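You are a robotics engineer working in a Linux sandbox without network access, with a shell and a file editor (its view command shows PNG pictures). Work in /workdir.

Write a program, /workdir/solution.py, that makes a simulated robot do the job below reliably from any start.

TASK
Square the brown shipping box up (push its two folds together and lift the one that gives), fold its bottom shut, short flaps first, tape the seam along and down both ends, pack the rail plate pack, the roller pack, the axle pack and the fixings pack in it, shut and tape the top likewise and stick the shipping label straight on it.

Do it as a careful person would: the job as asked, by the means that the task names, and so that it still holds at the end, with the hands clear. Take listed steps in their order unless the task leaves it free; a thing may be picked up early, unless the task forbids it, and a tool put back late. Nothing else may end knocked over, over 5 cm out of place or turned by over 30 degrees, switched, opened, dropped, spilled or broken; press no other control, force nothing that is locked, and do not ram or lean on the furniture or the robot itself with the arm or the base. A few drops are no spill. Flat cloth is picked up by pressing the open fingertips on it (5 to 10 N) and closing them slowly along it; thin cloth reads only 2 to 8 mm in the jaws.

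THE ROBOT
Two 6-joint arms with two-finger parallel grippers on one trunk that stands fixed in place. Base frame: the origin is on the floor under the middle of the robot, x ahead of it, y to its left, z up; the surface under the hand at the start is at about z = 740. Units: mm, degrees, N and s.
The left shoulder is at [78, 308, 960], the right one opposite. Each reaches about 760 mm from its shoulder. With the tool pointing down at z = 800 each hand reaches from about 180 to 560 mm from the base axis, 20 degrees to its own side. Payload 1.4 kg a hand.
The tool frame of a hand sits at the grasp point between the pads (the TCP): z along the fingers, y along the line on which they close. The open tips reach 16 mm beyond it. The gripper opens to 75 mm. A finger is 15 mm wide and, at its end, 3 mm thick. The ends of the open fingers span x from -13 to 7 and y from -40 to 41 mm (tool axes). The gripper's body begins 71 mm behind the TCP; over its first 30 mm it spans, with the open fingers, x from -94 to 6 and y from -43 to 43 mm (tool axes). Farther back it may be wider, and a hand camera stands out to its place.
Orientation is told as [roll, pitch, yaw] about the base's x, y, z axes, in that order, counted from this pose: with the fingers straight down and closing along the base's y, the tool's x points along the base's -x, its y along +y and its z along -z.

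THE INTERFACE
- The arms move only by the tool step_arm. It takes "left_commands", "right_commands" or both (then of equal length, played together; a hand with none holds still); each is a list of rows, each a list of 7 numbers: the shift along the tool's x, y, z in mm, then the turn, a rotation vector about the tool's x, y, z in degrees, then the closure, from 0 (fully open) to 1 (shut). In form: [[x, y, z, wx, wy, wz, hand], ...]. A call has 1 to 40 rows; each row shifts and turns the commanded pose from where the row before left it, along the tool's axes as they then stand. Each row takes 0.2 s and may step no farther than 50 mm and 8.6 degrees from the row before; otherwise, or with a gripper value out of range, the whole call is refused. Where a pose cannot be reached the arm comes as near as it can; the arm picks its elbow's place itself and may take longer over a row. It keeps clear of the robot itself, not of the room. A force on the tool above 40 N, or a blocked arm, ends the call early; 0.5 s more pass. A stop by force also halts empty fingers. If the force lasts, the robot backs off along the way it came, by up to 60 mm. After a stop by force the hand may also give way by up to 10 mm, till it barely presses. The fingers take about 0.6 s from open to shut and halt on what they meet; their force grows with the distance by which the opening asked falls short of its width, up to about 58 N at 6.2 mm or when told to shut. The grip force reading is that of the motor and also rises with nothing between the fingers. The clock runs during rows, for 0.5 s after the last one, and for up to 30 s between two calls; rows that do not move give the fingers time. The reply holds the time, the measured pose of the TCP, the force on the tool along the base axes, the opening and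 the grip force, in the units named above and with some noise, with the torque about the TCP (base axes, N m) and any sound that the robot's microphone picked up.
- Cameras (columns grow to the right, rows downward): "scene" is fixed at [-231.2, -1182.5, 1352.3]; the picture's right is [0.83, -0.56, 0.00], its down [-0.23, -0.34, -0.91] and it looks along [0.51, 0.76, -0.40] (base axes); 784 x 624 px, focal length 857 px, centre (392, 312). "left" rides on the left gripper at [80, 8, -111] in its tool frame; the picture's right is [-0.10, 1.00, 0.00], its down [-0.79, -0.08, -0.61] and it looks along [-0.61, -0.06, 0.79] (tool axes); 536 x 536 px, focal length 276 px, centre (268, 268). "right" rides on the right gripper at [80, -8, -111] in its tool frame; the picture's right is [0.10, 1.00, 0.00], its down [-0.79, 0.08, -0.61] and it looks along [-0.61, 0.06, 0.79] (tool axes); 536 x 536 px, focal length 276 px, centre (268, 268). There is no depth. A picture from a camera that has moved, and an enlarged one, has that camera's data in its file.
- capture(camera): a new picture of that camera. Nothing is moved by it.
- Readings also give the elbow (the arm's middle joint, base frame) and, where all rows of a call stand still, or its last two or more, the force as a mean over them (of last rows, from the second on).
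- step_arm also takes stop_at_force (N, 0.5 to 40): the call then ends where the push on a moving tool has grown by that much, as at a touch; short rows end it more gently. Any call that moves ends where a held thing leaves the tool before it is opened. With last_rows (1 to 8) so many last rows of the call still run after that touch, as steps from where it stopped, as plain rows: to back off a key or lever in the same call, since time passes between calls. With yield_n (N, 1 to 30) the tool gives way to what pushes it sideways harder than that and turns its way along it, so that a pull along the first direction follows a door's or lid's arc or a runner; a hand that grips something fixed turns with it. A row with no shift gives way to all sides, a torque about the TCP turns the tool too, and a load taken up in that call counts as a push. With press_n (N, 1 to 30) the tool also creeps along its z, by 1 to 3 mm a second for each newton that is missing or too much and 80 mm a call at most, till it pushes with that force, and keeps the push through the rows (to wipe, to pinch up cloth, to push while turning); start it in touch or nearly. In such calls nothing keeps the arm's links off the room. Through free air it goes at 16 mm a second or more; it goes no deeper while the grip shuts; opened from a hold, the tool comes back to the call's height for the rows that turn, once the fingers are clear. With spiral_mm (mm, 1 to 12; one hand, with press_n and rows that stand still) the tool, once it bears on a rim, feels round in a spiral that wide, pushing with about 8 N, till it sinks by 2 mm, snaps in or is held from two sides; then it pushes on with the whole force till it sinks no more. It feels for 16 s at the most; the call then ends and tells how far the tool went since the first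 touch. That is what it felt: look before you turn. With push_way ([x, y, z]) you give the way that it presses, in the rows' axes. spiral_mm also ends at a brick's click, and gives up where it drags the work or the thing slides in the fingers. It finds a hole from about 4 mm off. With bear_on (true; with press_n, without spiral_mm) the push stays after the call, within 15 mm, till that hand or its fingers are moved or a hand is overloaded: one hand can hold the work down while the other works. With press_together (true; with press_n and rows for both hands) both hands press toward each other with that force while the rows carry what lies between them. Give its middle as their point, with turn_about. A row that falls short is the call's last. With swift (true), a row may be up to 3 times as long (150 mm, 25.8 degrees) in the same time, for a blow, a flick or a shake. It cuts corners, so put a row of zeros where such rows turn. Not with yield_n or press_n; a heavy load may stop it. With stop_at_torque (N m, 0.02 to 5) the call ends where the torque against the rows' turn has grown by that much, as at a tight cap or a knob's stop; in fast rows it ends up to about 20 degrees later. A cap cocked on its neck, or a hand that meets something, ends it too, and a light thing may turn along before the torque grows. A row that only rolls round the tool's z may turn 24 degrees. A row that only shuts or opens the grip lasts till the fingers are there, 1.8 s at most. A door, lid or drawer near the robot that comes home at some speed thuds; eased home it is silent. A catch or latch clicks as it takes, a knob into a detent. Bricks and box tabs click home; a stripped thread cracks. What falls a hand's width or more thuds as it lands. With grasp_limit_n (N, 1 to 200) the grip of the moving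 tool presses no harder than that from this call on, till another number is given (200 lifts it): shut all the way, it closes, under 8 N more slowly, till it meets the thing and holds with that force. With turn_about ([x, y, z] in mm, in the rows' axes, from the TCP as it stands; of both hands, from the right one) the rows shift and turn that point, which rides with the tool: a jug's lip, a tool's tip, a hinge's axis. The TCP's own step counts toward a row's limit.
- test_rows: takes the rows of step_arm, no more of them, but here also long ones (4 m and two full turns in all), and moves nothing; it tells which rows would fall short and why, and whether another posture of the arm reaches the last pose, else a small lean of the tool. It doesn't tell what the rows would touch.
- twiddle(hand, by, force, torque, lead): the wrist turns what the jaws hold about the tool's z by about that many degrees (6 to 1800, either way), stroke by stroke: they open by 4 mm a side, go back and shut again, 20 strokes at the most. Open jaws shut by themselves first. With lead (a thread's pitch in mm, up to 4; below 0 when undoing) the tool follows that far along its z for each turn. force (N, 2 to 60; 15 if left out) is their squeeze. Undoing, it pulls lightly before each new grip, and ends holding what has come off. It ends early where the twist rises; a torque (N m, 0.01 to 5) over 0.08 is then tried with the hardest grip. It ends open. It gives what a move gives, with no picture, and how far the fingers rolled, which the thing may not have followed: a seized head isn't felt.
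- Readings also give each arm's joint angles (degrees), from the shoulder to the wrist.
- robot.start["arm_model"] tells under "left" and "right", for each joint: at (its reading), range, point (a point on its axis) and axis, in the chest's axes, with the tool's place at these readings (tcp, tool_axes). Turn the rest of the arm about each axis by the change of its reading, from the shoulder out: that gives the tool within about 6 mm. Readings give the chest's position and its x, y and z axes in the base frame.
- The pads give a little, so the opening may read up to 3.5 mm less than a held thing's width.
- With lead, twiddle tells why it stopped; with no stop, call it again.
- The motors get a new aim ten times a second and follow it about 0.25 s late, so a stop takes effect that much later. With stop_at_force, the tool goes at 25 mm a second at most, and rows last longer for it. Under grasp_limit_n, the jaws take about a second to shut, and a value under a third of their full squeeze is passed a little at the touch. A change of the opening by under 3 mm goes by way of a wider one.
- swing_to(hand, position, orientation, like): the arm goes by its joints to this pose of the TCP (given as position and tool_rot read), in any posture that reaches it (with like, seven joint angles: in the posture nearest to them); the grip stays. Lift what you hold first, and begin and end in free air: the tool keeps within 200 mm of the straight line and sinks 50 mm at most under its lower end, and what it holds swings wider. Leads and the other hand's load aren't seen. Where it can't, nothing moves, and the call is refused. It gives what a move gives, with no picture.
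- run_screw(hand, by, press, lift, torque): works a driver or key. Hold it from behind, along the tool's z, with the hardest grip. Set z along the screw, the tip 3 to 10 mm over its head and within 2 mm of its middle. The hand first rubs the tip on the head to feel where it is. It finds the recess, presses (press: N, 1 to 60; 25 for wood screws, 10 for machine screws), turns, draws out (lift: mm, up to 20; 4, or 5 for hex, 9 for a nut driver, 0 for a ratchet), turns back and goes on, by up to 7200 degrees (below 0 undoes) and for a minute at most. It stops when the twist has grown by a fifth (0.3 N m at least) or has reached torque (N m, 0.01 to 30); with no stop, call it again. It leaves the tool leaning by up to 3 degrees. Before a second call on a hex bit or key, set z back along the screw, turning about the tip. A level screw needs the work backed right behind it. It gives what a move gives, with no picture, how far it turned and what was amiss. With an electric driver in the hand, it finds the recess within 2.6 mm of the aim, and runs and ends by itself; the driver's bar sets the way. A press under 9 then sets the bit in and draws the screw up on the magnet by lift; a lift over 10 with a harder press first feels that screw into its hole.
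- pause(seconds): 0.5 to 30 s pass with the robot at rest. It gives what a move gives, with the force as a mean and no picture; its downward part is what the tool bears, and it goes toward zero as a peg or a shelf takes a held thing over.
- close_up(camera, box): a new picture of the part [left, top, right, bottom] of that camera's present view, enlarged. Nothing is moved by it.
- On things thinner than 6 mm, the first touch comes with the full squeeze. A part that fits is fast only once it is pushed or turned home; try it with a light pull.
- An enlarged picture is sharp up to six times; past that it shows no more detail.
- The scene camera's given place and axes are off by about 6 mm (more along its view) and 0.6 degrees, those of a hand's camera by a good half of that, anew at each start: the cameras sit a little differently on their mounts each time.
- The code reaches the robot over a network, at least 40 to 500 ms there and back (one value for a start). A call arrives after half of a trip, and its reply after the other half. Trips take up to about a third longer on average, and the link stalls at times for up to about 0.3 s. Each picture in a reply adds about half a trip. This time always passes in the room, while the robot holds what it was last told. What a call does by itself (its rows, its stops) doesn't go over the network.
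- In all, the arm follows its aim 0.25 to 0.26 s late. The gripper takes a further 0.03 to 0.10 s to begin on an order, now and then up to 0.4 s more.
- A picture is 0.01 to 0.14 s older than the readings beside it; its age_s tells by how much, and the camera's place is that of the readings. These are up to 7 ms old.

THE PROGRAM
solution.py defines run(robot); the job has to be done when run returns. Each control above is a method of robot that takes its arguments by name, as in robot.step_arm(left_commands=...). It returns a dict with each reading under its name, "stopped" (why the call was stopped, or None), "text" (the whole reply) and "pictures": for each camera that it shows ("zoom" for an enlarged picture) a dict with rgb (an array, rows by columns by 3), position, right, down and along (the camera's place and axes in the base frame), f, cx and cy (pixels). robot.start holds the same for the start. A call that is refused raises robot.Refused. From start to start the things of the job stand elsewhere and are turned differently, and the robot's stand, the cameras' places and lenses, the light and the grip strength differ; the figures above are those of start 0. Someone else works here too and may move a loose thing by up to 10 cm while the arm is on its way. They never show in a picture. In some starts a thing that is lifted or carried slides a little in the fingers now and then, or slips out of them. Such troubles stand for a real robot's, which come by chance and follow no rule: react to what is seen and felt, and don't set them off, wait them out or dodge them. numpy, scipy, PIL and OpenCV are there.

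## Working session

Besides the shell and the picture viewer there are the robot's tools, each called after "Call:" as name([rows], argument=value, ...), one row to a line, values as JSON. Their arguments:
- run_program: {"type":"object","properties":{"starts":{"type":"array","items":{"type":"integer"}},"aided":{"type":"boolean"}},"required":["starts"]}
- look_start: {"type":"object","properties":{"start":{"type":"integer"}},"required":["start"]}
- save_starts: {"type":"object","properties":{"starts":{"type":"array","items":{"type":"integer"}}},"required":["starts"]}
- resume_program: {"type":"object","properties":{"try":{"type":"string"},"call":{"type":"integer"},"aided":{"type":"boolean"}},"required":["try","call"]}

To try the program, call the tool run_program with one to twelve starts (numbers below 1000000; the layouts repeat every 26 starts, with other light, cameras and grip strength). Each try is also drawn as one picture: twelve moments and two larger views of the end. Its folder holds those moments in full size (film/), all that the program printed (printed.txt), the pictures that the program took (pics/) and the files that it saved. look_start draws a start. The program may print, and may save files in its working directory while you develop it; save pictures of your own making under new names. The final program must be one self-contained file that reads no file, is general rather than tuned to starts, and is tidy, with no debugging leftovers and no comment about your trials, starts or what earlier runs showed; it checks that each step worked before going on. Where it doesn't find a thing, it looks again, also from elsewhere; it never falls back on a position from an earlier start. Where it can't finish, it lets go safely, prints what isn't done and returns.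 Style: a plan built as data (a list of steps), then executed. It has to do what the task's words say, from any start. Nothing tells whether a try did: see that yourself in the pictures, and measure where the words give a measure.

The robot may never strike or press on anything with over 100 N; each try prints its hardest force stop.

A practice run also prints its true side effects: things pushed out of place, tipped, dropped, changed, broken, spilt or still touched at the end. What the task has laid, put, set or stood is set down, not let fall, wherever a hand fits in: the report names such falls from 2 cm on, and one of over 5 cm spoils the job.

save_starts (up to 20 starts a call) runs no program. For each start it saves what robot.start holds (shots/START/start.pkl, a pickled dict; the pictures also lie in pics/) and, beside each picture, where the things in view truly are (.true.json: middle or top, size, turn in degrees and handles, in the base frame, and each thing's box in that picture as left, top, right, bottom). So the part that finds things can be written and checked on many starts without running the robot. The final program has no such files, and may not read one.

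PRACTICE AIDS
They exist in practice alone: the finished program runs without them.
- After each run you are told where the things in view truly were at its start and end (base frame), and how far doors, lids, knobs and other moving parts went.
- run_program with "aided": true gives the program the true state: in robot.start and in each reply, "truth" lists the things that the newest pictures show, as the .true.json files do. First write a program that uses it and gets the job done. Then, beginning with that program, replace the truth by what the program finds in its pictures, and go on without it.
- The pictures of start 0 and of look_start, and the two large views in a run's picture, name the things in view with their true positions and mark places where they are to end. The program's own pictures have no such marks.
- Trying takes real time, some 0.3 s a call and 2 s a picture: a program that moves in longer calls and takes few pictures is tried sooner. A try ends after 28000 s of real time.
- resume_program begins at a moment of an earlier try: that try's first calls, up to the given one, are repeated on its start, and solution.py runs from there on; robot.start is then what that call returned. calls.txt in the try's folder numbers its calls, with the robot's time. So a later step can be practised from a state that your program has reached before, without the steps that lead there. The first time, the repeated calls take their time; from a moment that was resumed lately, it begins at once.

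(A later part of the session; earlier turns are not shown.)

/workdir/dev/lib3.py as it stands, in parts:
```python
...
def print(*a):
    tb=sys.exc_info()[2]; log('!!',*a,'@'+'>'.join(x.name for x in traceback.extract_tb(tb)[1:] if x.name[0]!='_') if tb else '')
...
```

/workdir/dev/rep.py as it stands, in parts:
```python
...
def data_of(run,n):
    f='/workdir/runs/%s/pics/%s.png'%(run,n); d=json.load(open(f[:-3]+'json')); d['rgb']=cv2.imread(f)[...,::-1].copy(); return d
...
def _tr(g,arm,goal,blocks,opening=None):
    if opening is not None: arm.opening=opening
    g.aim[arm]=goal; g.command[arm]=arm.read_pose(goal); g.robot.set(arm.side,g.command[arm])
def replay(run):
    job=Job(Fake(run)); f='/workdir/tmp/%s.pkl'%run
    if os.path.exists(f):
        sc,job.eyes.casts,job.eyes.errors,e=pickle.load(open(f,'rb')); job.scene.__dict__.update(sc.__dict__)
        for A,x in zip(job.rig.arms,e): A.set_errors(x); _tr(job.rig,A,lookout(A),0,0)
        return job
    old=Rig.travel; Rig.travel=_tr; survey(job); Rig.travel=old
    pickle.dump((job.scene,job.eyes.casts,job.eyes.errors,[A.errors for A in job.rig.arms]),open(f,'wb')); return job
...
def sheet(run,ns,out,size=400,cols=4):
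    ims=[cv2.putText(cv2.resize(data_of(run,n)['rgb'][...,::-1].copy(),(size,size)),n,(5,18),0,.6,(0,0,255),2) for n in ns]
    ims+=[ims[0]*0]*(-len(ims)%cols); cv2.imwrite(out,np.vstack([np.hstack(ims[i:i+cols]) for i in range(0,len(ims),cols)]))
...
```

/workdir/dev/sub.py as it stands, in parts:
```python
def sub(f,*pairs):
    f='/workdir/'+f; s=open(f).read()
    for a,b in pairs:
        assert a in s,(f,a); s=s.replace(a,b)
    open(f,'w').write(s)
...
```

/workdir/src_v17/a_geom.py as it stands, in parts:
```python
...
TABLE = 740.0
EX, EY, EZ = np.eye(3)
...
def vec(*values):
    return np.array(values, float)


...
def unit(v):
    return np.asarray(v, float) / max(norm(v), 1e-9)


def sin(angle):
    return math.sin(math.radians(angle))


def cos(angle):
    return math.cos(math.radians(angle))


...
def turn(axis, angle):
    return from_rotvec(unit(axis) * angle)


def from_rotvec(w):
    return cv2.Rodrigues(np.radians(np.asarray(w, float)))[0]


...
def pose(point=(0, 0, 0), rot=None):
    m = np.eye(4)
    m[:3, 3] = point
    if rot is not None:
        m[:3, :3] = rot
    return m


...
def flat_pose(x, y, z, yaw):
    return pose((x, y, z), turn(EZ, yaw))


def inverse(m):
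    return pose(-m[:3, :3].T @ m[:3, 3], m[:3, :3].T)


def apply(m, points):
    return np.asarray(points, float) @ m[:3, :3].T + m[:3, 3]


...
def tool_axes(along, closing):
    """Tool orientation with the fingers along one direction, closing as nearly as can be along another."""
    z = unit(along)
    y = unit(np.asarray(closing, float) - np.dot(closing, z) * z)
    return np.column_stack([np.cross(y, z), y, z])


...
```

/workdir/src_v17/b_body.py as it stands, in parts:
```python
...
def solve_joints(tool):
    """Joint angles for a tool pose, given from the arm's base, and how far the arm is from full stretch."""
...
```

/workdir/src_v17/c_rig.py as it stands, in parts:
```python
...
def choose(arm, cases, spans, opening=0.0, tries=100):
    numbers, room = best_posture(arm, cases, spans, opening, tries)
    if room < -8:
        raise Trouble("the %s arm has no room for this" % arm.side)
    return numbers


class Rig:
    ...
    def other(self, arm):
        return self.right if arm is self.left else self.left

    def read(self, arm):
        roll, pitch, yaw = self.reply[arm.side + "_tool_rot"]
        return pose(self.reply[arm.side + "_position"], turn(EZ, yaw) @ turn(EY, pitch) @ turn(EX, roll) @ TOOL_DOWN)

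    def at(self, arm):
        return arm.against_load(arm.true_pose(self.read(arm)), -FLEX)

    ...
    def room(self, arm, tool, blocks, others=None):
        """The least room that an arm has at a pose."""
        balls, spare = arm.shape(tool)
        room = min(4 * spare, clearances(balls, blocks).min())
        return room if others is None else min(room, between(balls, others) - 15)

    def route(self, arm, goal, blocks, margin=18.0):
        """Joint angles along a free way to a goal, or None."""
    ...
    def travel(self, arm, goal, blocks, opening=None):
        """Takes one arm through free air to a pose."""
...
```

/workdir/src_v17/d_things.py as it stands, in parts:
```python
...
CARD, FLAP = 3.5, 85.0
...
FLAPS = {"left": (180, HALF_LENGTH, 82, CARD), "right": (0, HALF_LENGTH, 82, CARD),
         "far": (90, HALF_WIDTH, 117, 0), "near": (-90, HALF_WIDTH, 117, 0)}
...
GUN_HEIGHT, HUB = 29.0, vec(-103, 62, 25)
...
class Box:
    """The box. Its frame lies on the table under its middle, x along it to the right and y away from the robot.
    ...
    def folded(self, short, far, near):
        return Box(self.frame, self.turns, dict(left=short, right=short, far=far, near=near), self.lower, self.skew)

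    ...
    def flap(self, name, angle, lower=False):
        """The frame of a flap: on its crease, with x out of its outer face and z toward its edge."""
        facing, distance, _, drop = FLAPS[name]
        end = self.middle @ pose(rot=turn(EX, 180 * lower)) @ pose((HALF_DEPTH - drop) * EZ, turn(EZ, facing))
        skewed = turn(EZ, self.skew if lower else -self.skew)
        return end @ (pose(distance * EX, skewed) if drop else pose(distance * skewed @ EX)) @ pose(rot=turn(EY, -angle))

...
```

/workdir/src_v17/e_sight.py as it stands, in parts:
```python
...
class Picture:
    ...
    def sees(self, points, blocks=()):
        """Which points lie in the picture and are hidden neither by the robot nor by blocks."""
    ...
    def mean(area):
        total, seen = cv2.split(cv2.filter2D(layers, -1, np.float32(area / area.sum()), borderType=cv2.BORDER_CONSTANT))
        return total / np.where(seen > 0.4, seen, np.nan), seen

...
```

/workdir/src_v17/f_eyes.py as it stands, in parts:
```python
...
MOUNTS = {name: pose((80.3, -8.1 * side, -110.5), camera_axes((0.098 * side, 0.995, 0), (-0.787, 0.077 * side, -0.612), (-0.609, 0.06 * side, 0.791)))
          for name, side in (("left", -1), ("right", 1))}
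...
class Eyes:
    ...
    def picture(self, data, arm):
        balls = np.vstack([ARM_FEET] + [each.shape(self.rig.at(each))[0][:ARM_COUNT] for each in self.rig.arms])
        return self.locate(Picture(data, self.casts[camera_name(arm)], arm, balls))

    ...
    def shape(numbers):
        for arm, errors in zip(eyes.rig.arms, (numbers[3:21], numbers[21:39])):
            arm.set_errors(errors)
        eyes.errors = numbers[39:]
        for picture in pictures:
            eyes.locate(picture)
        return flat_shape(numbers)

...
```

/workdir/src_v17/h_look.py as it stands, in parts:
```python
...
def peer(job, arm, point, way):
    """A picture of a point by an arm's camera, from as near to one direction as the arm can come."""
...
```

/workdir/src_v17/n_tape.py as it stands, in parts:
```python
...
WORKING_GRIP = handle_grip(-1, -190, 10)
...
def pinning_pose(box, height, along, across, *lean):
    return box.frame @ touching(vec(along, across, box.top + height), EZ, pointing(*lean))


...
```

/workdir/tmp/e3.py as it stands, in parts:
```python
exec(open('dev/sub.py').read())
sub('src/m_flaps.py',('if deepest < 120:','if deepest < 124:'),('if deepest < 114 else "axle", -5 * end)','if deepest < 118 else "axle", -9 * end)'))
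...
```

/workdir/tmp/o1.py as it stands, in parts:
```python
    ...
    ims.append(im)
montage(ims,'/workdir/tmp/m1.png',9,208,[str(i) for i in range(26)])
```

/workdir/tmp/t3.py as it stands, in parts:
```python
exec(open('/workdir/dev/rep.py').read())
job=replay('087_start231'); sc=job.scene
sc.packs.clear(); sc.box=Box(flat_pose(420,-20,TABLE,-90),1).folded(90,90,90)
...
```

```bash
cd /workdir; sed -n '/^def hold_seam/,$p' src/n_tape.py; ls runs/088_start273/pics | sort -n | tr '\n' ' ' | sed 's/[0-9]*_[a-z]*\.json //g; s/\.png//g' | cut -c1-2500; ls runs/088_start270/film
```

```text
def hold_seam(job):
    """The open left fingers press both long flaps down."""
    rig, box, left = job.rig, job.scene.box, job.rig.left

    def over(height, along, lean):
        return box.frame @ tip_at((along, 0, box.top + height), pointing(lean, 0, -90))

    manner = choose(left, lambda *manner: [(over(75, *manner), job.scene.blocks("gun", "box"))], [(-75, -60, -55), (24, 28, 45)], 70, tries=30)
    rig.travel(left, over(75, *manner), job.scene.blocks("gun"), 70)
    trim = rig.settle(left, over(75, *manner))
    rig.move({left: trim @ over(42, *manner)})
    left.opening = 44
    rig.move({left: left.pressing(trim @ over(0, *manner), -15 * EZ)}, rest=2)
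    box.upper.update(far=90.0, near=90.0)


def gun_tilt(along):
    return ramp(-along, (-130, -15, 125), (10, 5, -54))


def way_off(box):
    """The stages in which the roller leaves the left end wall, so that the tape parts on the blade."""
    wall, low = END_WALL + ROLLER, box.top - TAPE_LEG
    return [(-wall, low, -54), (-wall - 50, low, -35), (-wall - 78, low + 58, -20, -50)]


def pinning_pose(box, height, along, across, *lean):
    return box.frame @ touching(vec(along, across, box.top + height), EZ, pointing(*lean))


def swept_by_stroke(rig, box):
    """The balls of the right arm and the gun on their way, and those of the poses asked for, which the robot keeps the left arm's off."""
    arm, flawless = Arm("right", rig.right.errors, gun_load(WORKING_GRIP)), Arm("right", 0 * USUAL_ERRORS)
    stages = [((along, box.top + ROLLER, gun_tilt(along)), down) for along, down in ((25, 7), (-20, 7), (-70, 7), (-100, 7), (-128, 7), (-150, 3))]
    true, asked = [], []
    for stage, down in stages + [(stage, 0) for stage in way_off(box)]:
        tool = box.frame @ roller_pose(*stage) @ WORKING_GRIP
        command = arm.read_pose(arm.against_load(arm.pressing(tool, -down * EZ, inverse(WORKING_GRIP)[:3, 3]), GIVE + FLEX))
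        true.append(arm.shape(tool, 20)[0])
        asked.append(flawless.shape(command, 20)[0])
    return np.vstack(true), moved_balls(rig.left.base @ pose(-ARM_BASE["left"]), np.vstack(asked))


def plan_pinning(job, box, tries):
    """Where and how the left hand can hold the box down beside the seam while the gun passes, and its room."""
    left, (swept, asked) = job.rig.left, swept_by_stroke(job.rig, box)
    blocks = job.scene.blocks("box", "gun") + box.blocks(far=90, near=90)

    def cases(*pin):
        yield left.pressing(pinning_pose(box, 0, *pin), -14 * EZ), [], asked
        yield from ((pinning_pose(box, height, *pin), blocks, swept) for height in (0, 25))

    return best_posture(left, cases, [(-50, -25, 40), (50, 64, 76), (0, 30, 50), (-48, -30, 0), (-120, -30, 120)], tries=tries)


def roll_tape_on(job):
    """Rolls the tape up the right end wall, along the seam and down the left end wall, and cuts it there."""
    rig, scene, box = job.rig, job.scene, job.scene.box
    left, right = rig.arms
    stroke, blocks = Stroke(job), scene.blocks("box", "gun") + box.blocks(far=90, near=90)
    wall, top, low = END_WALL + ROLLER, box.top + ROLLER, box.top - TAPE_LEG
    pin, room = plan_pinning(job, box, 200)
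    if room < -5:
        raise Trouble("the left hand has no room to hold the box")

    def pinning(height):
        return pinning_pose(box, height, *pin)

    hold_seam(job)
    rig.travel(right, stroke.tool(wall + 45, low + 10, 10), blocks)
    check_gun_in_hand(job)
    box = expect_box(job)
    stroke.roll((wall + 15, low, 10, 0, 0))
    check_gun_in_hand(job)
    stroke.roll((wall + 10, low, 10, 0, 0))
    stroke.roll((wall, low, 10, -5, 0))
    job.manages(check_gun_in_hand)
    felt = stroke.roll((wall, top - 40, 10, -5, 0))[0]
    for height in (-17, *range(-5, 40, 6)):
        if stroke.roll((wall, top + height, 10, -5, 0))[0] < felt - 6:
            break
    else:
        raise Trouble("the roller does not climb the box's edge")
    if stroke.roll((108, top, 10, 0, 0), (108, top, 10, 0, -7))[2] < top - 8:
        raise Trouble("the roller has missed the top of the box")
    for along in (85, 55, 25):
        stroke.roll((along, top, gun_tilt(along), 0, -7))
    rig.move({left: [rig.at(left), shifted(rig.at(left), 30 * EZ)]})
    rig.travel(left, pinning(25), blocks, 0)
    rig.move({left: [pinning(0), left.pressing(pinning(0), -12 * EZ)]}, speed=70)
    job.manages(check_gun_in_hand)
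    for along in (-10, -45, -80, -110, -128):
        stroke.roll((along, top, gun_tilt(along), 0, -7))
    for along in (-140, -148, -156, -164):
        if stroke.roll((along, top - 8, -54, 0, -3))[2] < top - 9:
            break
    else:
        raise Trouble("the roller does not get over the box's far end")
    bracing = {left: left.pressing(pinning(0), -16 * EZ - 3.5 * box.frame[:3, 0])}
    too_high = 0.0
    for down, push in ((22, 0), (22, 0), (24, 4.5), (36, 4.5), (TAPE_LEG + 2, 4.5)):
        too_high += stroke.roll((-wall, box.top - down - too_high, -54, push, -push / 4), also=bracing if push else ())[2] - box.top + down
        if too_high > 30:
            raise Trouble("the roller does not go down the box's far end")
    rig.move({right: [stroke.tool(*stage) for stage in way_off(box)], left: left.pressing(pinning(0), -12 * EZ)})
    rig.move({left: [pinning(0), pinning(25)]})


def taped(pictures, box):
    """Whether pictures show a strip that differs from the card on both its sides, along both halves of the seam and down both ends."""
    stretches = [(box.frame, [(u * end, 0, box.top + 2) for u in range(10, 115, 8)]) for end in (1, -1)]
    stretches += [(box.flap(side, 0), [(CARD + 1, 0, -down) for down in range(4, 30, 3)]) for side in SIDES]

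    def shows(picture, frame, line):
        points = apply(frame, [np.add(line, v * EY) for v in (-45, -11, 11, 45)])
        seen = picture.sees(points.reshape(-1, 3), box.blocks(far=90, near=90)).reshape(4, -1).all(axis=0)
        shades = np.log(sample(picture.rgb, picture.project(points)[0]) + 5)
        differs = np.linalg.norm(shades[1:3] - shades[::3].mean(axis=0), axis=2).min(axis=0) > 0.08
        return np.mean(seen & differs) > 0.65

    return all(any(shows(picture, *stretch) for picture in pictures) for stretch in stretches)


def seam_is_taped(job):
    box = job.scene.box
    pictures = [peer(job, arm, apply(box.frame, (90 * arm.outward, 0, box.top)), arm.outward * box.frame[:3, 0] + 0.8 * EZ) for arm in job.rig.arms]
    box = see_box(job, pictures + [job.eyes.shoot()])
    return any(taped(pictures + more, box) for more in views(job, []))


def taping_rooms(job, drift):
    """Measures of the room for taping the box at a place or, if it is yet to drift away from the robot, behind it."""
    scene, box, moved = job.scene, job.scene.box, pose(drift * EY)
    ends = [moved @ roller_pose(*stage) for stage in ((END_WALL + 60, box.top - TAPE_LEG, 10), *way_off(box)[1:])]
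    gun, blocks = np.vstack([moved_balls(end, GUN_BALLS) for end in ends]), scene.blocks("box", "table", "gun")
    return (lambda place: clearances(moved_balls(place, gun), blocks).min() - 5,
            lambda place: posture_room(job.rig.right, [(place @ end @ WORKING_GRIP, blocks) for end in ends], 20),
            lambda place: plan_pinning(job, box.moved(place @ moved), 50)[1] - 3)


def set_box_askew(job, drift):
    """Puts the box where, and turned so that, one hand can work along its seam while the other holds it."""
    scene, box = job.scene, job.scene.box
    places = box_places(scene, (380, -160, ramp(scene.front_edge, (295, 365), (-53, -47))), range(-45, 31, 15), (0, -4, -8, 4))
    carry_box(job, first_with_room(places, lambda place: carry_stages(scene, box, place, False)[1] - 6, *taping_rooms(job, drift),
                                   lambda place: plan_carry(job, box, place, False)[2]))


def tape_seam(job):
    upper = job.scene.box.upper
    if min(upper["far"], upper["near"]) > 80 and seam_is_taped(job):
        return
    for name in LONG_POSTURES:
        if upper[name] < 35:
            fold_long_flap(job, name)
    if min(room(job.scene.box.frame) for room in taping_rooms(job, 0)) < 5:
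        set_box_askew(job, 0)
    take_gun(job)
    roll_tape_on(job)
    lay_gun_down(job)
    if not seam_is_taped(job):
        raise Trouble("the tape does not run along the whole seam and down both ends")


000_left 000_right 000_scene 005_scene 007_left 010_left 012_left 015_left 017_left 020_left 022_left 025_left 027_right 030_right 033_right 035_right 038_right 041_right 044_right 045_scene 048_zoom 049_zoom 057_left 065_zoom 066_zoom 070_zoom 071_zoom 072_right 093_zoom 094_zoom 095_zoom 099_zoom 100_left 106_zoom 107_left 111_zoom 112_zoom 113_zoom 120_zoom 121_zoom 122_zoom 126_zoom 127_left 132_zoom 133_left 137_zoom 138_right 154_zoom 155_right 158_zoom 159_right 175_zoom 176_right 178_right 187_zoom 188_zoom 189_zoom 191_right 202_right 203_zoom 204_left 206_right 209_right 222_right 243_zoom 244_zoom 245_right 247_left 249_right 250_scene 251_scene 252_left 253_right 256_scene 257_left 258_right 261_scene 262_left 263_right 266_scene 267_left 268_right 271_scene 272_left 273_right 276_scene 277_left 278_right 281_scene 282_left 283_right 287_scene 288_left 289_right 291_left 293_right 294_scene 295_scene 296_left 297_right 300_scene 301_left 302_right 305_scene 306_left 307_right 310_scene 311_left 312_right 315_scene 316_left 317_right 320_scene 321_left 322_right 325_scene 326_left 327_right 329_right 340_right 341_zoom 342_left 344_right 347_right 359_right 379_zoom 380_zoom 381_right 384_left 386_right 387_scene 388_scene 389_left 390_right 393_scene 394_left 395_right 398_scene 399_left 400_right 403_scene 404_left 405_right 408_scene 409_left 410_right 413_scene 414_left 415_right 418_scene 419_left 420_right 424_scene 425_left 426_right 428_left 430_right 431_scene 432_scene 433_left 434_right 437_scene 438_left 439_right 442_scene 443_left 444_right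 447_scene 448_left 449_right 452_scene 453_left 454_right 457_scene 458_left 459_right 462_scene 463_left 464_right 466_right 476_right 477_zoom 478_left 480_right 483_right 495_right 516_zoom 517_zoom 518_right 520_left 522_right 523_scene 524_scene 525_left 526_right 529_scene 530_left 531_right 534_scene 535_left 536_right 539_scene 540_left 541_right 544_scene 545_left 546_right 549_scene 550_left 551_right 554_scene 555_left 556_right 560_scene 561_left 562_right 564_left 566_right 567_scene 568_scene 569_left 570_right 573_scene 574_left 575_right 578_scene 579_left 580_right 583_scene 584_left 585_right 588_scene 589_left 590_right 593_scene 594_left 595_right 598_scene 599_left 600_right 602_right 612_right 613_zoom 614_left 616_right 619_right 631_right 651_zoom 652_zoom 653_right 655_left 657_right 658_scene 659_scene 660_left 661_right 664_scene 665_left 666_right 669_scene 670_left 6
00_0s.png
01_36s.png
02_64s.png
03_131s.png
04_188s.png
05_258s.png
06_391s.png
07_484s.png
08_667s.png
09_908s.png
10_1009s.png
11_1135s.png
```

View /workdir/runs/088_start273/film.png

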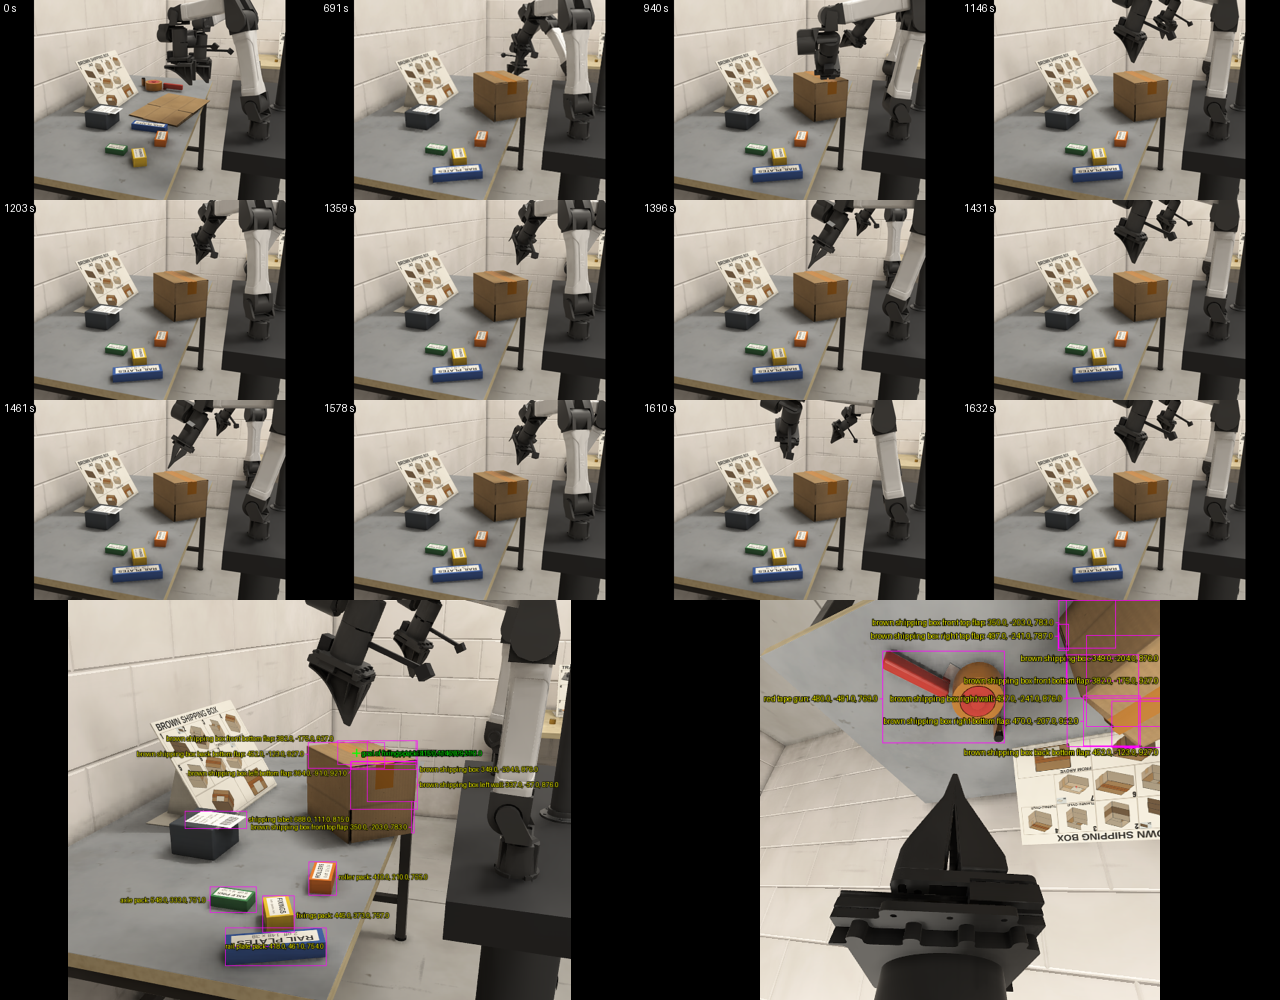

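```bash
cd /workdir; cat > tmp/t5.py <<'E'
exec(open('/workdir/dev/rep.py').read())
sheet('088_start273',['247_left','249_right','258_right','263_right','268_right','273_right','278_right','283_right'],'/workdir/tmp/m1.png',400,4)
for n in('247_left','249_right','293_right','386_right'): print(n,data_of('088_start273',n)['position'])
ims=[]
for s in(270,271,276,279,281,283,285,288,290):
    f=sorted(glob.glob('runs/088_start%d/film/*'%s))[-1]; im=cv2.imread(f); ims.append(cv2.putText(cv2.resize(im,(560,446)),str(s),(5,20),0,.7,(0,0,255),2))
cv2.imwrite('tmp/m2.png',np.vstack([np.hstack(ims[i:i+3]) for i in(0,3,6)]))
E
python3 tmp/t5.py; (python3 dev/rep.py 088_start273 > tmp/r273.txt 2>&1 &) ; grep -n "def room" -A12 src/c_rig.py
```

```text
247_left [229.3, 47.2, 1075.9]
249_right [322.1, -390.5, 1144.8]
293_right [326.2, -385.5, 1146.2]
386_right [323.8, -392.6, 1146.0]
159:    def room(self, arm, tool, blocks, others=None):
160-        """The least room that an arm has at a pose."""
161-        balls, spare = arm.shape(tool)
162-        room = min(4 * spare, clearances(balls, blocks).min())
163-        return room if others is None else min(room, between(balls, others) - 15)
164-
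165-    def route(self, arm, goal, blocks, margin=18.0):
166-        """Joint angles along a free way to a goal, or None."""
167-        others = self.other(arm).shape(self.at(self.other(arm)))[0]
168-        ends = [self.aim[arm], goal]
169-        rooms = [self.room(arm, end, blocks, others) for end in ends]
170-        if rooms[1] < -5:
171-            return None
--
173:        def roomy(tool):
174-            room = self.room(arm, tool, blocks, others)
175-            return room >= margin or any(room >= there - 3 + 0.15 * np.dot(gap(tool, end), (1, 2)) for end, there in zip(ends, rooms))
176-
177-        def spread(a, b):
178-            return [a + (b - a) * share for share in np.linspace(0, 1, int(np.max(np.abs(b - a) * (3, 3, 3, 2, 2, 1)) / 7) + 2)[1:]]
179-
180-        def free(a, b):
181-            points = spread(a, b)
182-            return all(roomy(arm.tool(joints)) for joints in points[::-4] + points)
183-
184-        def straightened(way):
185-            for i in range(len(way) - 2, 0, -1):
```

View /workdir/tmp/m1.png

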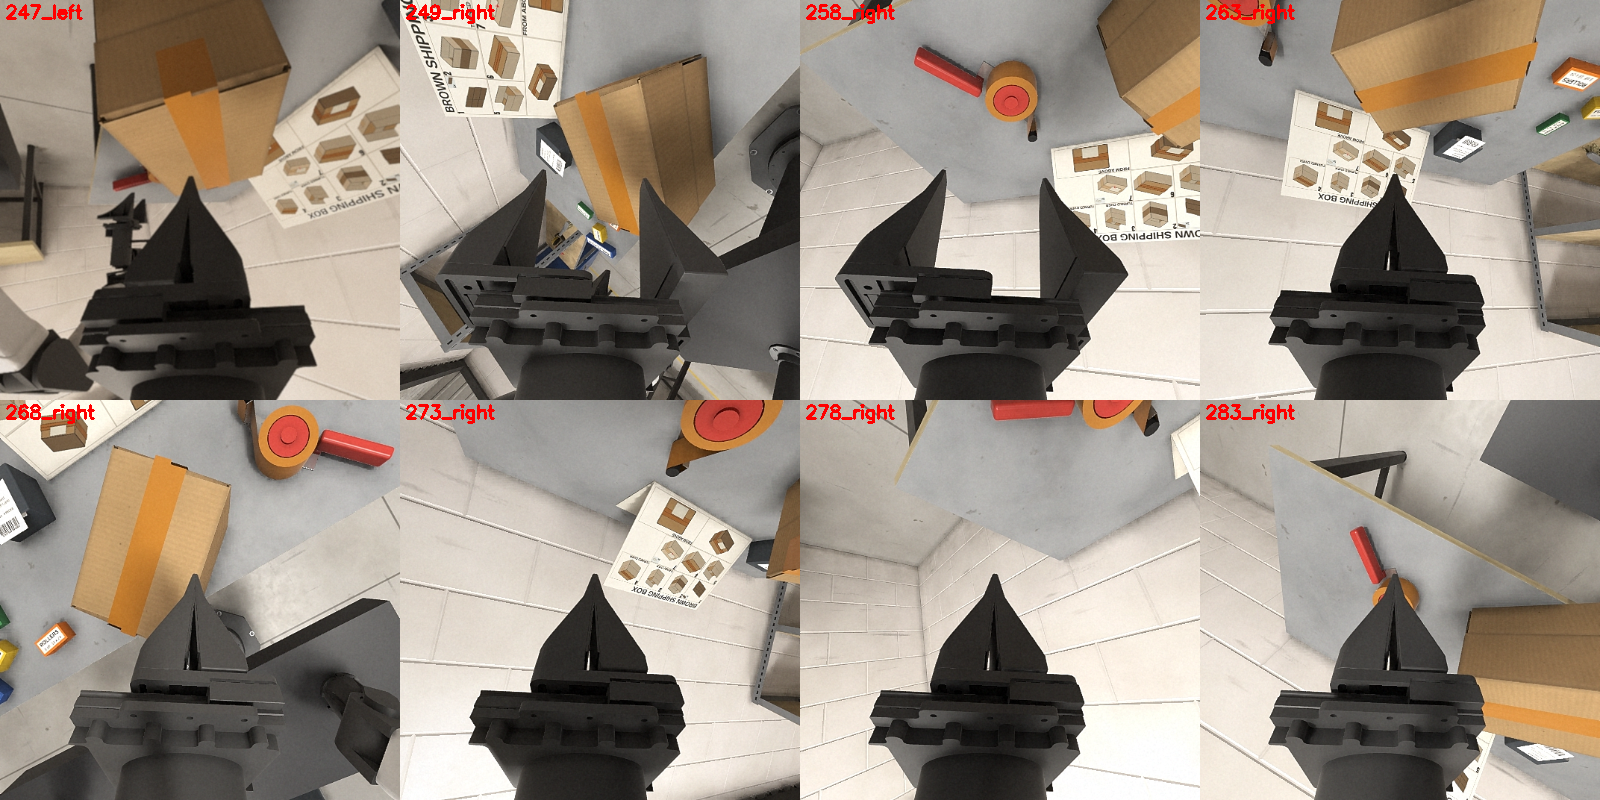

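View /workdir/tmp/m2.png

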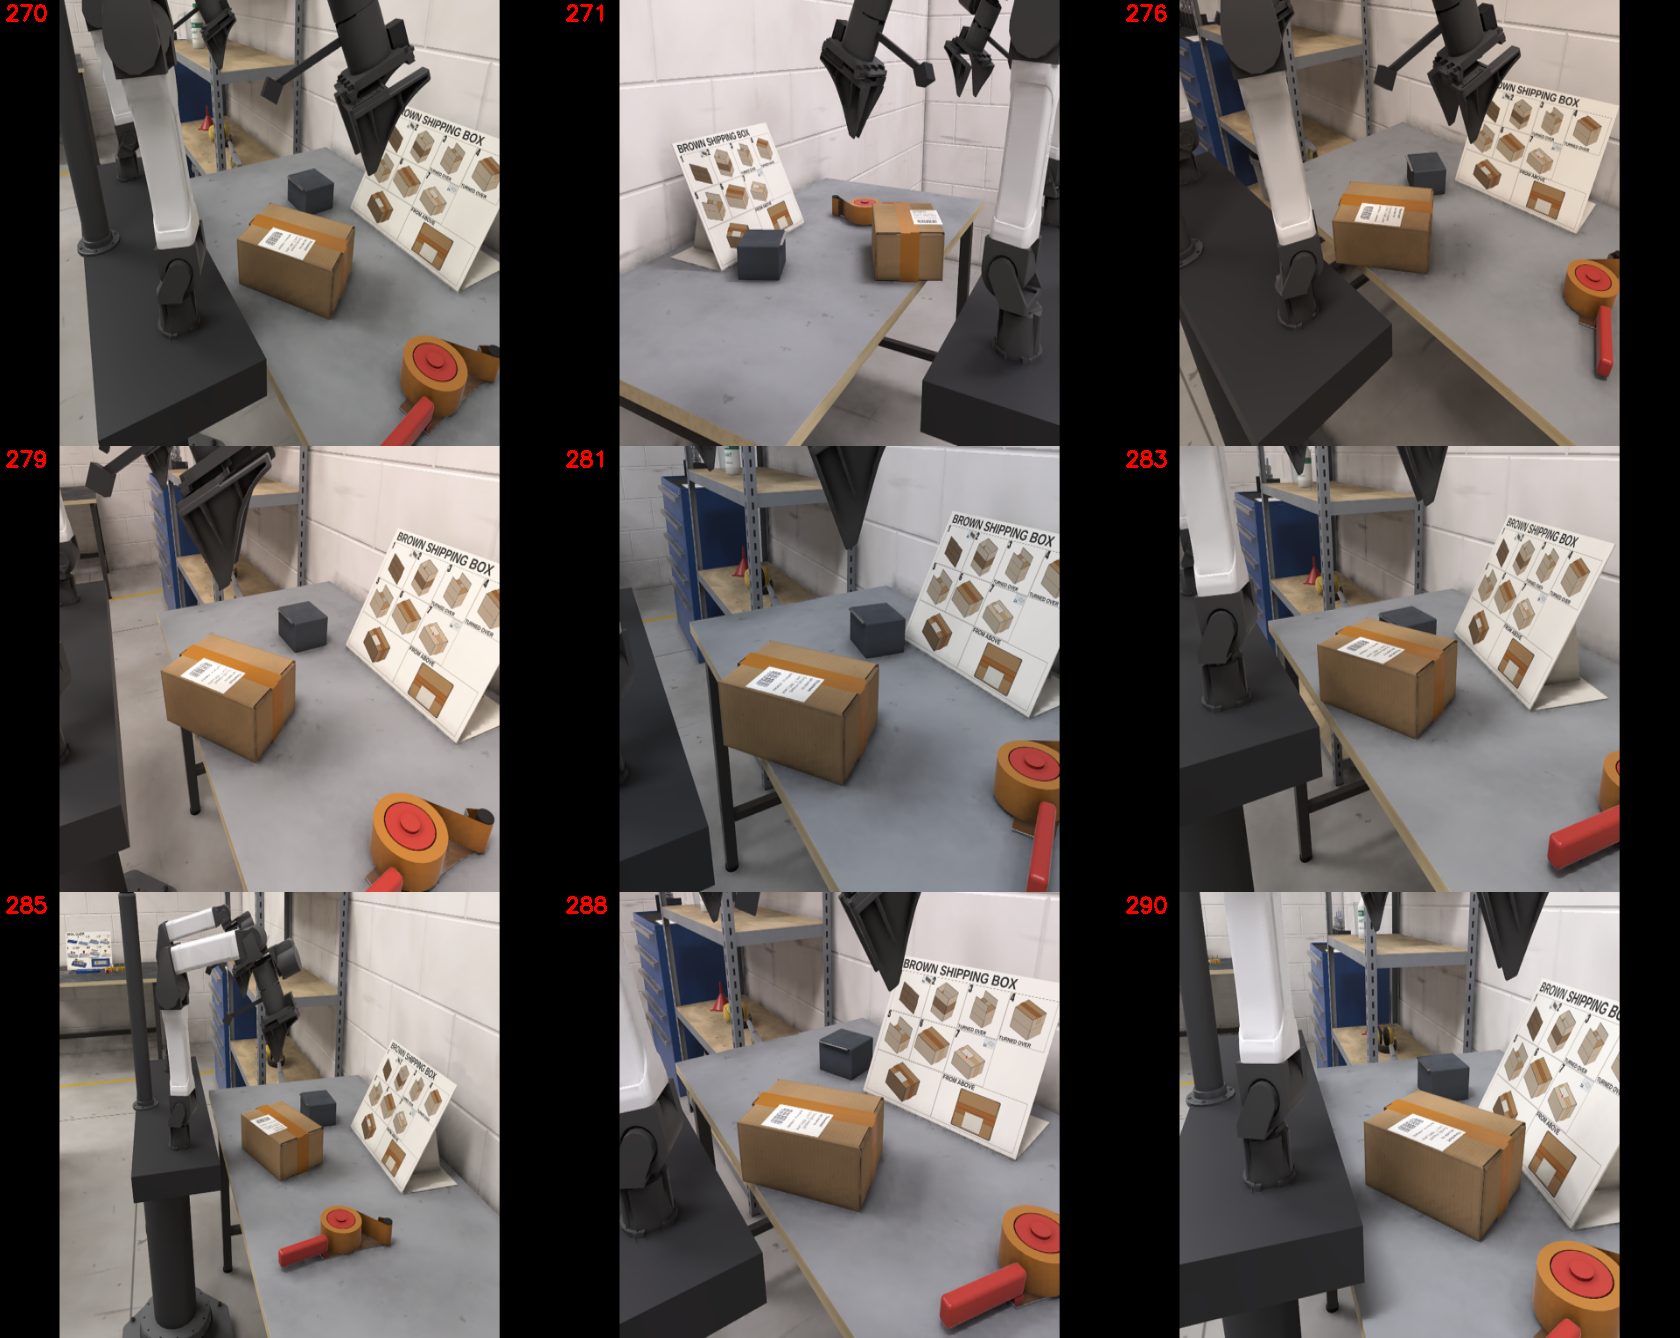

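```bash
cd /workdir; sleep 20; cat tmp/r273.txt; cat > tmp/t6.py <<'E'
exec(open('/workdir/dev/rep.py').read())
job=replay('088_start273'); sc=job.scene; rig=job.rig; sc.packs.clear(); print(sc.front_edge)
sc.gun=flat_pose(425,-535,TABLE+GUN_HEIGHT,40)@pose(-WORKING_GRIP[:3,3])
rig.right.opening=70
def old(arm,point,way,n):
    blocks, chance = sc.blocks(), np.random.default_rng(0)
    others = rig.other(arm).shape(rig.at(rig.other(arm)))[0]
    for spread in np.linspace(0, 0.6, 900):
        out = unit(unit(way) + chance.normal(0, spread, 3))
        tool = pose(point + chance.uniform(230, 360) * out, tool_axes(-out, chance.normal(size=3)) @ turn(EX, -22)) @ inverse(MOUNTS[arm.side])
        if rig.room(arm, tool, blocks, others) > 25: return tool
def new(arm,point,way,n):
    blocks, chance = sc.blocks(), np.random.default_rng(0)
    others = rig.other(arm).shape(rig.at(rig.other(arm)))[0]
    for spread in np.linspace(0, 0.6, 2500):
        out = unit(unit(way) + chance.normal(0, spread, 3))
        aside = from_rotvec(chance.uniform(-1,1,3)*min(1,spread*6)*vec(8,24,0))
        tool = pose(point + chance.uniform(230, 360) * out, tool_axes(-out, chance.normal(size=3)) @ aside@ turn(EX, -22)) @ inverse(MOUNTS[arm.side])
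        if out@n>0.4 and rig.room(arm, tool, blocks, others) > 25: return tool
for x,y,yaw in[(417,-149,-49),(440,-130,-43),(440,-170,-50),(400,-160,-53),(350,-190,-57),(400,-120,-49)]:
  for turns in(1,3):
    sc.box=Box(flat_pose(x,y,TABLE,yaw),turns,None,dict.fromkeys(FLAPS,90.*(turns==3))).folded(90,90,90); box=sc.box; res=[]
    for arm in rig.arms:
        n=arm.outward*box.frame[:3,0]; p=apply(box.frame,(90*arm.outward,0,box.top)); w=apply(box.frame,(124*arm.outward,0,box.top-15))
        for f in(old,new):
            t=time.time(); T=f(arm,p,n+0.8*EZ,n)
            res.append(None if T is None else (round(np.degrees(np.arcsin(unit((T@MOUNTS[arm.side])[:3,3]-w)@n))),round(time.time()-t,1)))
    print(x,y,yaw,turns,res,flush=True)
E
python3 tmp/t6.py
```

```text
088_start273 survey 32 s 301 MB {'rail plate': array([482., 113.,  -1.]), 'roller': array([400., 212., -82.]), 'axle': array([537., 337.,  -0.]), 'fixings': array([434., 376., -64.])}
308.0
417 -149 -49 1 [(43, 0.0), (46, 0.0), (-29, 0.3), (23, 0.9)]
417 -149 -49 3 [(43, 0.0), (46, 0.0), (27, 0.2), (16, 0.6)]
440 -130 -43 1 [(43, 0.0), (46, 0.0), (-30, 0.3), None]
440 -130 -43 3 [(43, 0.0), (46, 0.0), (-30, 0.3), (35, 0.8)]
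440 -170 -50 1 [(43, 0.0), (46, 0.0), (-29, 0.3), (23, 0.9)]
440 -170 -50 3 [(43, 0.0), (46, 0.0), (-29, 0.3), (16, 0.5)]
400 -160 -53 1 [(43, 0.0), (46, 0.0), (-28, 0.3), (39, 0.7)]
400 -160 -53 3 [(43, 0.0), (46, 0.0), (28, 0.2), (16, 0.6)]
350 -190 -57 1 [(43, 0.0), (46, 0.0), (-26, 0.3), (32, 0.5)]
350 -190 -57 3 [(43, 0.0), (46, 0.0), (29, 0.2), (30, 0.4)]
400 -120 -49 1 [(43, 0.0), (46, 0.0), (-29, 0.3), (38, 0.8)]
400 -120 -49 3 [(43, 0.0), (46, 0.0), (27, 0.2), (16, 0.5)]
```

```bash
cd /workdir; cat > tmp/p.py <<'E'
exec(open('dev/sub.py').read())
sub('src/n_tape.py',
('''def seam_is_taped(job):
    box = job.scene.box
    pictures = [peer(job, arm, apply(box.frame, (90 * arm.outward, 0, box.top)), arm.outward * box.frame[:3, 0] + 0.8 * EZ) for arm in job.rig.arms]
''','''def look_at_end(job, arm):
    """A picture from beyond the box's end on an arm's side, which shows that wall and the seam."""
    rig, box, blocks = job.rig, job.scene.box, job.scene.blocks()
    others = rig.other(arm).shape(rig.at(rig.other(arm)))[0]

    def viewing(aside, up, distance, roll, squint):
        out = turn(EZ, aside) @ (arm.outward * cos(up), 0, sin(up))
        axes = tool_axes(-out, EZ) @ turn(EZ, roll) @ turn(EX, -22) @ turn(EY, squint)
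        return box.frame @ pose(vec(110 * arm.outward, 0, box.top) + distance * out, axes) @ inverse(MOUNTS[arm.side])

    wide = [(frame, half + 20) for frame, half in blocks]
    manner = choose(arm, lambda *manner: [(viewing(*manner), wide, others)], [(-40, 0, 40), (30, 40, 56), (200, 280, 350), (-180, 0, 180), (-22, 0, 22)], 0, 200)
    rig.travel(arm, viewing(*manner), blocks, 0)
    return job.eyes.shoot(arm)


def seam_is_taped(job):
    pictures = [look_at_end(job, arm) for arm in job.rig.arms]
'''))
E
python3 tmp/p.py; grep -n "def tool_axes" -A6 src/a_geom.py; grep -n "def travel" -A22 src/c_rig.py
cat > tmp/t6.py <<'E'
exec(open('/workdir/dev/rep.py').read())
for run,places in(('088_start273',[(417,-149,-49),(440,-130,-43),(450,-170,-50),(400,-160,-53),(400,-120,-49),(430,-220,-64)]),('087_start231',[(390,-195,-63),(350,-190,-57),(400,-200,-69),(360,-170,-53)])):
  job=replay(run); sc=job.scene; rig=job.rig; sc.packs.clear()
  sc.gun=flat_pose(425,-535,TABLE+GUN_HEIGHT,40)@pose(-WORKING_GRIP[:3,3])
  def trav(arm,goal,blocks,opening=None):
      global info
      arm.opening=70; way=rig.route(arm,goal,blocks); arm.opening=0
      info=(round(rig.room(arm,goal,blocks)),way is not None); _tr(rig,arm,goal,blocks,opening)
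  rig.travel=trav
  def shoot(arm):
      v=job.eyes.picture(job.eyes.first[arm.side],arm); v.camera=rig.at(arm)@MOUNTS[arm.side]; return v
  job.eyes.shoot=shoot
  for x,y,yaw in places:
   for turns in(1,3):
    sc.box=Box(flat_pose(x,y,TABLE,yaw),turns,None,dict.fromkeys(FLAPS,90.*(turns==3))).folded(90,90,90); box=sc.box; res=[]
    _tr(rig,rig.right,sc.gun@WORKING_GRIP@pose(-80*EZ),0,70); _tr(rig,rig.left,pinning_pose(box,25,-25,64,30,-30,-30),0,0)
    for arm in rig.arms:
        n=arm.outward*box.frame[:3,0]; w=apply(box.frame,(124*arm.outward,0,box.top-15)); t=time.time()
        try: v=look_at_end(job,arm)
        except Trouble as e: res.append(str(e)); continue
        P=apply(box.flap(arm.side,0),[(CARD+1,a,-d) for a in(-45,0,45) for d in(4,16,28)]); Q=apply(box.frame,[(u*arm.outward,a,box.top+2) for u in range(10,115,8) for a in(-45,0,45)])
        res.append((round(np.degrees(np.arcsin(unit(v.camera[:3,3]-w)@n))),*info,float(v.sees(P,box.blocks()).mean().round(2)),float(v.sees(Q,box.blocks()).mean().round(2)),round(time.time()-t,1)))
    print(x,y,yaw,turns,res,solve_joints(inverse(arm.base)@rig.aim[arm])[0].round(),flush=True)
E
python3 tmp/t6.py
```

```text
105:def tool_axes(along, closing):
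106-    """Tool orientation with the fingers along one direction, closing as nearly as can be along another."""
107-    z = unit(along)
108-    y = unit(np.asarray(closing, float) - np.dot(closing, z) * z)
109-    return np.column_stack([np.cross(y, z), y, z])
110-
111-
210:    def travel(self, arm, goal, blocks, opening=None):
211-        """Takes one arm through free air to a pose."""
212-        if opening is not None:
213-            arm.opening, self.squeeze[arm] = opening, False
214-        way = self.route(arm, goal, blocks) or self.route(arm, goal, blocks, margin=6.0)
215-        if way is None:
216-            raise Trouble("there is no free way for the %s arm" % arm.side)
217-        poses, row = [arm.tool(joints) for joints in way], (32, 6.5) if arm.load.weight else (46, 8)
218-        marks = np.cumsum([0] + [max(np.divide(gap(a, b), row)) + 1e-6 for a, b in zip(poses, poses[1:])])
219-        stops = np.append(np.linspace(0, marks[-1], math.ceil(marks[-1]) + 1)[1:-1], (max(0, marks[-1] - 0.3), marks[-1]))
220-        self.move({arm: [arm.tool(vec(*(np.interp(stop, marks, angles) for angles in np.transpose(way)))) for stop in stops]}, 247, 42.4, rest=1)
221-        if arm in self.adrift:
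222-            self.anchor(arm)
223-
224-
417 -149 -49 1 [(46, 47, True, 1.0, 1.0, 0.5), (32, 48, True, 1.0, 1.0, 0.5)] [  -9.   24.   69.   73.   44. -103.]
417 -149 -49 3 [(46, 47, True, 1.0, 1.0, 0.5), (34, 48, True, 1.0, 1.0, 0.5)] [ -10.   32.   69.   73.   39. -104.]
440 -130 -43 1 [(46, 47, True, 1.0, 1.0, 0.5), (32, 48, True, 1.0, 1.0, 0.5)] [  -4.   32.   59.   72.   45. -105.]
440 -130 -43 3 [(46, 47, True, 1.0, 1.0, 0.5), (32, 48, True, 1.0, 1.0, 0.5)] [  -6.   39.   59.   73.   41. -104.]
450 -170 -50 1 [(46, 47, True, 1.0, 1.0, 0.6), (32, 48, True, 1.0, 1.0, 0.5)] [  -9.   31.   60.   73.   43. -105.]
450 -170 -50 3 [(46, 47, True, 1.0, 1.0, 0.5), (32, 48, True, 1.0, 1.0, 0.5)] [-31.  55.  66.  73.  51. 102.]
400 -160 -53 1 [(46, 47, True, 1.0, 1.0, 0.5), (30, 48, True, 1.0, 1.0, 0.5)] [ -11.   16.   75.   73.   40. -103.]
400 -160 -53 3 [(46, 47, True, 1.0, 1.0, 0.5), (36, 48, True, 1.0, 1.0, 0.5)] [ -11.   29.   74.   73.   39. -105.]
400 -120 -49 1 [(46, 47, True, 1.0, 1.0, 0.5), (33, 48, True, 1.0, 1.0, 0.5)] [  -5.   20.   71.   73.   42. -103.]
400 -120 -49 3 [(46, 47, True, 1.0, 1.0, 0.5), (34, 48, True, 1.0, 1.0, 0.5)] [  -5.   29.   72.   73.   37. -104.]
430 -220 -64 1 [(46, 47, True, 1.0, 1.0, 0.5), (32, 48, True, 1.0, 1.0, 0.5)] [ -22.   19.   72.   73.   41. -101.]
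430 -220 -64 3 [(46, 47, True, 1.0, 1.0, 0.5), (32, 48, True, 1.0, 1.0, 0.5)] [ -22.   25.   77.   73.   36. -104.]
390 -195 -63 1 [(46, 48, True, 1.0, 1.0, 0.5), (35, 47, True, 1.0, 1.0, 0.5)] [ -18.   10.   84.   74.   40. -105.]
390 -195 -63 3 [(46, 48, True, 1.0, 1.0, 0.5), (34, 47, True, 1.0, 1.0, 0.5)] [ -20.   16.   88.   74.   35. -107.]
350 -190 -57 1 [(46, 48, True, 1.0, 1.0, 0.5), (29, 47, True, 1.0, 1.0, 0.5)] [ -15.    1.   91.   74.   36. -106.]
350 -190 -57 3 [(46, 48, True, 1.0, 1.0, 0.5), (36, 47, True, 1.0, 1.0, 0.5)] [ -18.   17.   90.   74.   36. -105.]
400 -200 -69 1 [(46, 48, True, 1.0, 1.0, 0.5), (34, 47, True, 1.0, 1.0, 0.5)] [ -20.    5.   90.   74.   38. -107.]
400 -200 -69 3 [(46, 48, True, 1.0, 1.0, 0.5), (39, 47, True, 1.0, 1.0, 0.5)] [ -24.   18.   84.   74.   39. -107.]
360 -170 -53 1 [(46, 48, True, 1.0, 1.0, 0.5), (31, 47, True, 1.0, 1.0, 0.5)] [ -18.    5.   86.   74.   44. -107.]
360 -170 -53 3 [(46, 48, True, 1.0, 1.0, 0.5), (35, 47, True, 1.0, 1.0, 0.5)] [-42.  35. 100.  74.  47. 100.]
```

```bash
cd /workdir; cp -r src src_v18; cat src/[a-z]_*.py > solution.py; cp solution.py solution_final_v18.py; sed -n '/^def look_at_end/,/^def taping_rooms/p' solution.py | tail -9; (timeout 200 python3 dev/dry.py 13 > tmp/d13.txt 2>&1 &) ; timeout 200 python3 dev/dry.py 7 > tmp/d7.txt 2>&1; sleep 3; tail -qn1 tmp/d13.txt tmp/d7.txt; grep -il "trouble\|Traceback" tmp/d13.txt tmp/d7.txt
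```

```text
def seam_is_taped(job):
    pictures = [look_at_end(job, arm) for arm in job.rig.arms]
    box = see_box(job, pictures + [job.eyes.shoot()])
    return any(taped(pictures + more, box) for more in views(job, []))


def taping_rooms(job, drift):
13 sim 850 cpu 63 (451, -179, -105) (464, -129, -105) (389, -20, -92) (389, -160, -52) (409, -145, -52) (389, 0, -92) (389, -175, -52) (409, -160, -52)
7 sim 857 cpu 73 (397, -302, -69) (390, -282, -69) (365, -20, -92) (380, -160, -53) (400, -145, -53) (365, -20, -92) (395, -160, -53) (415, -145, -53)
```

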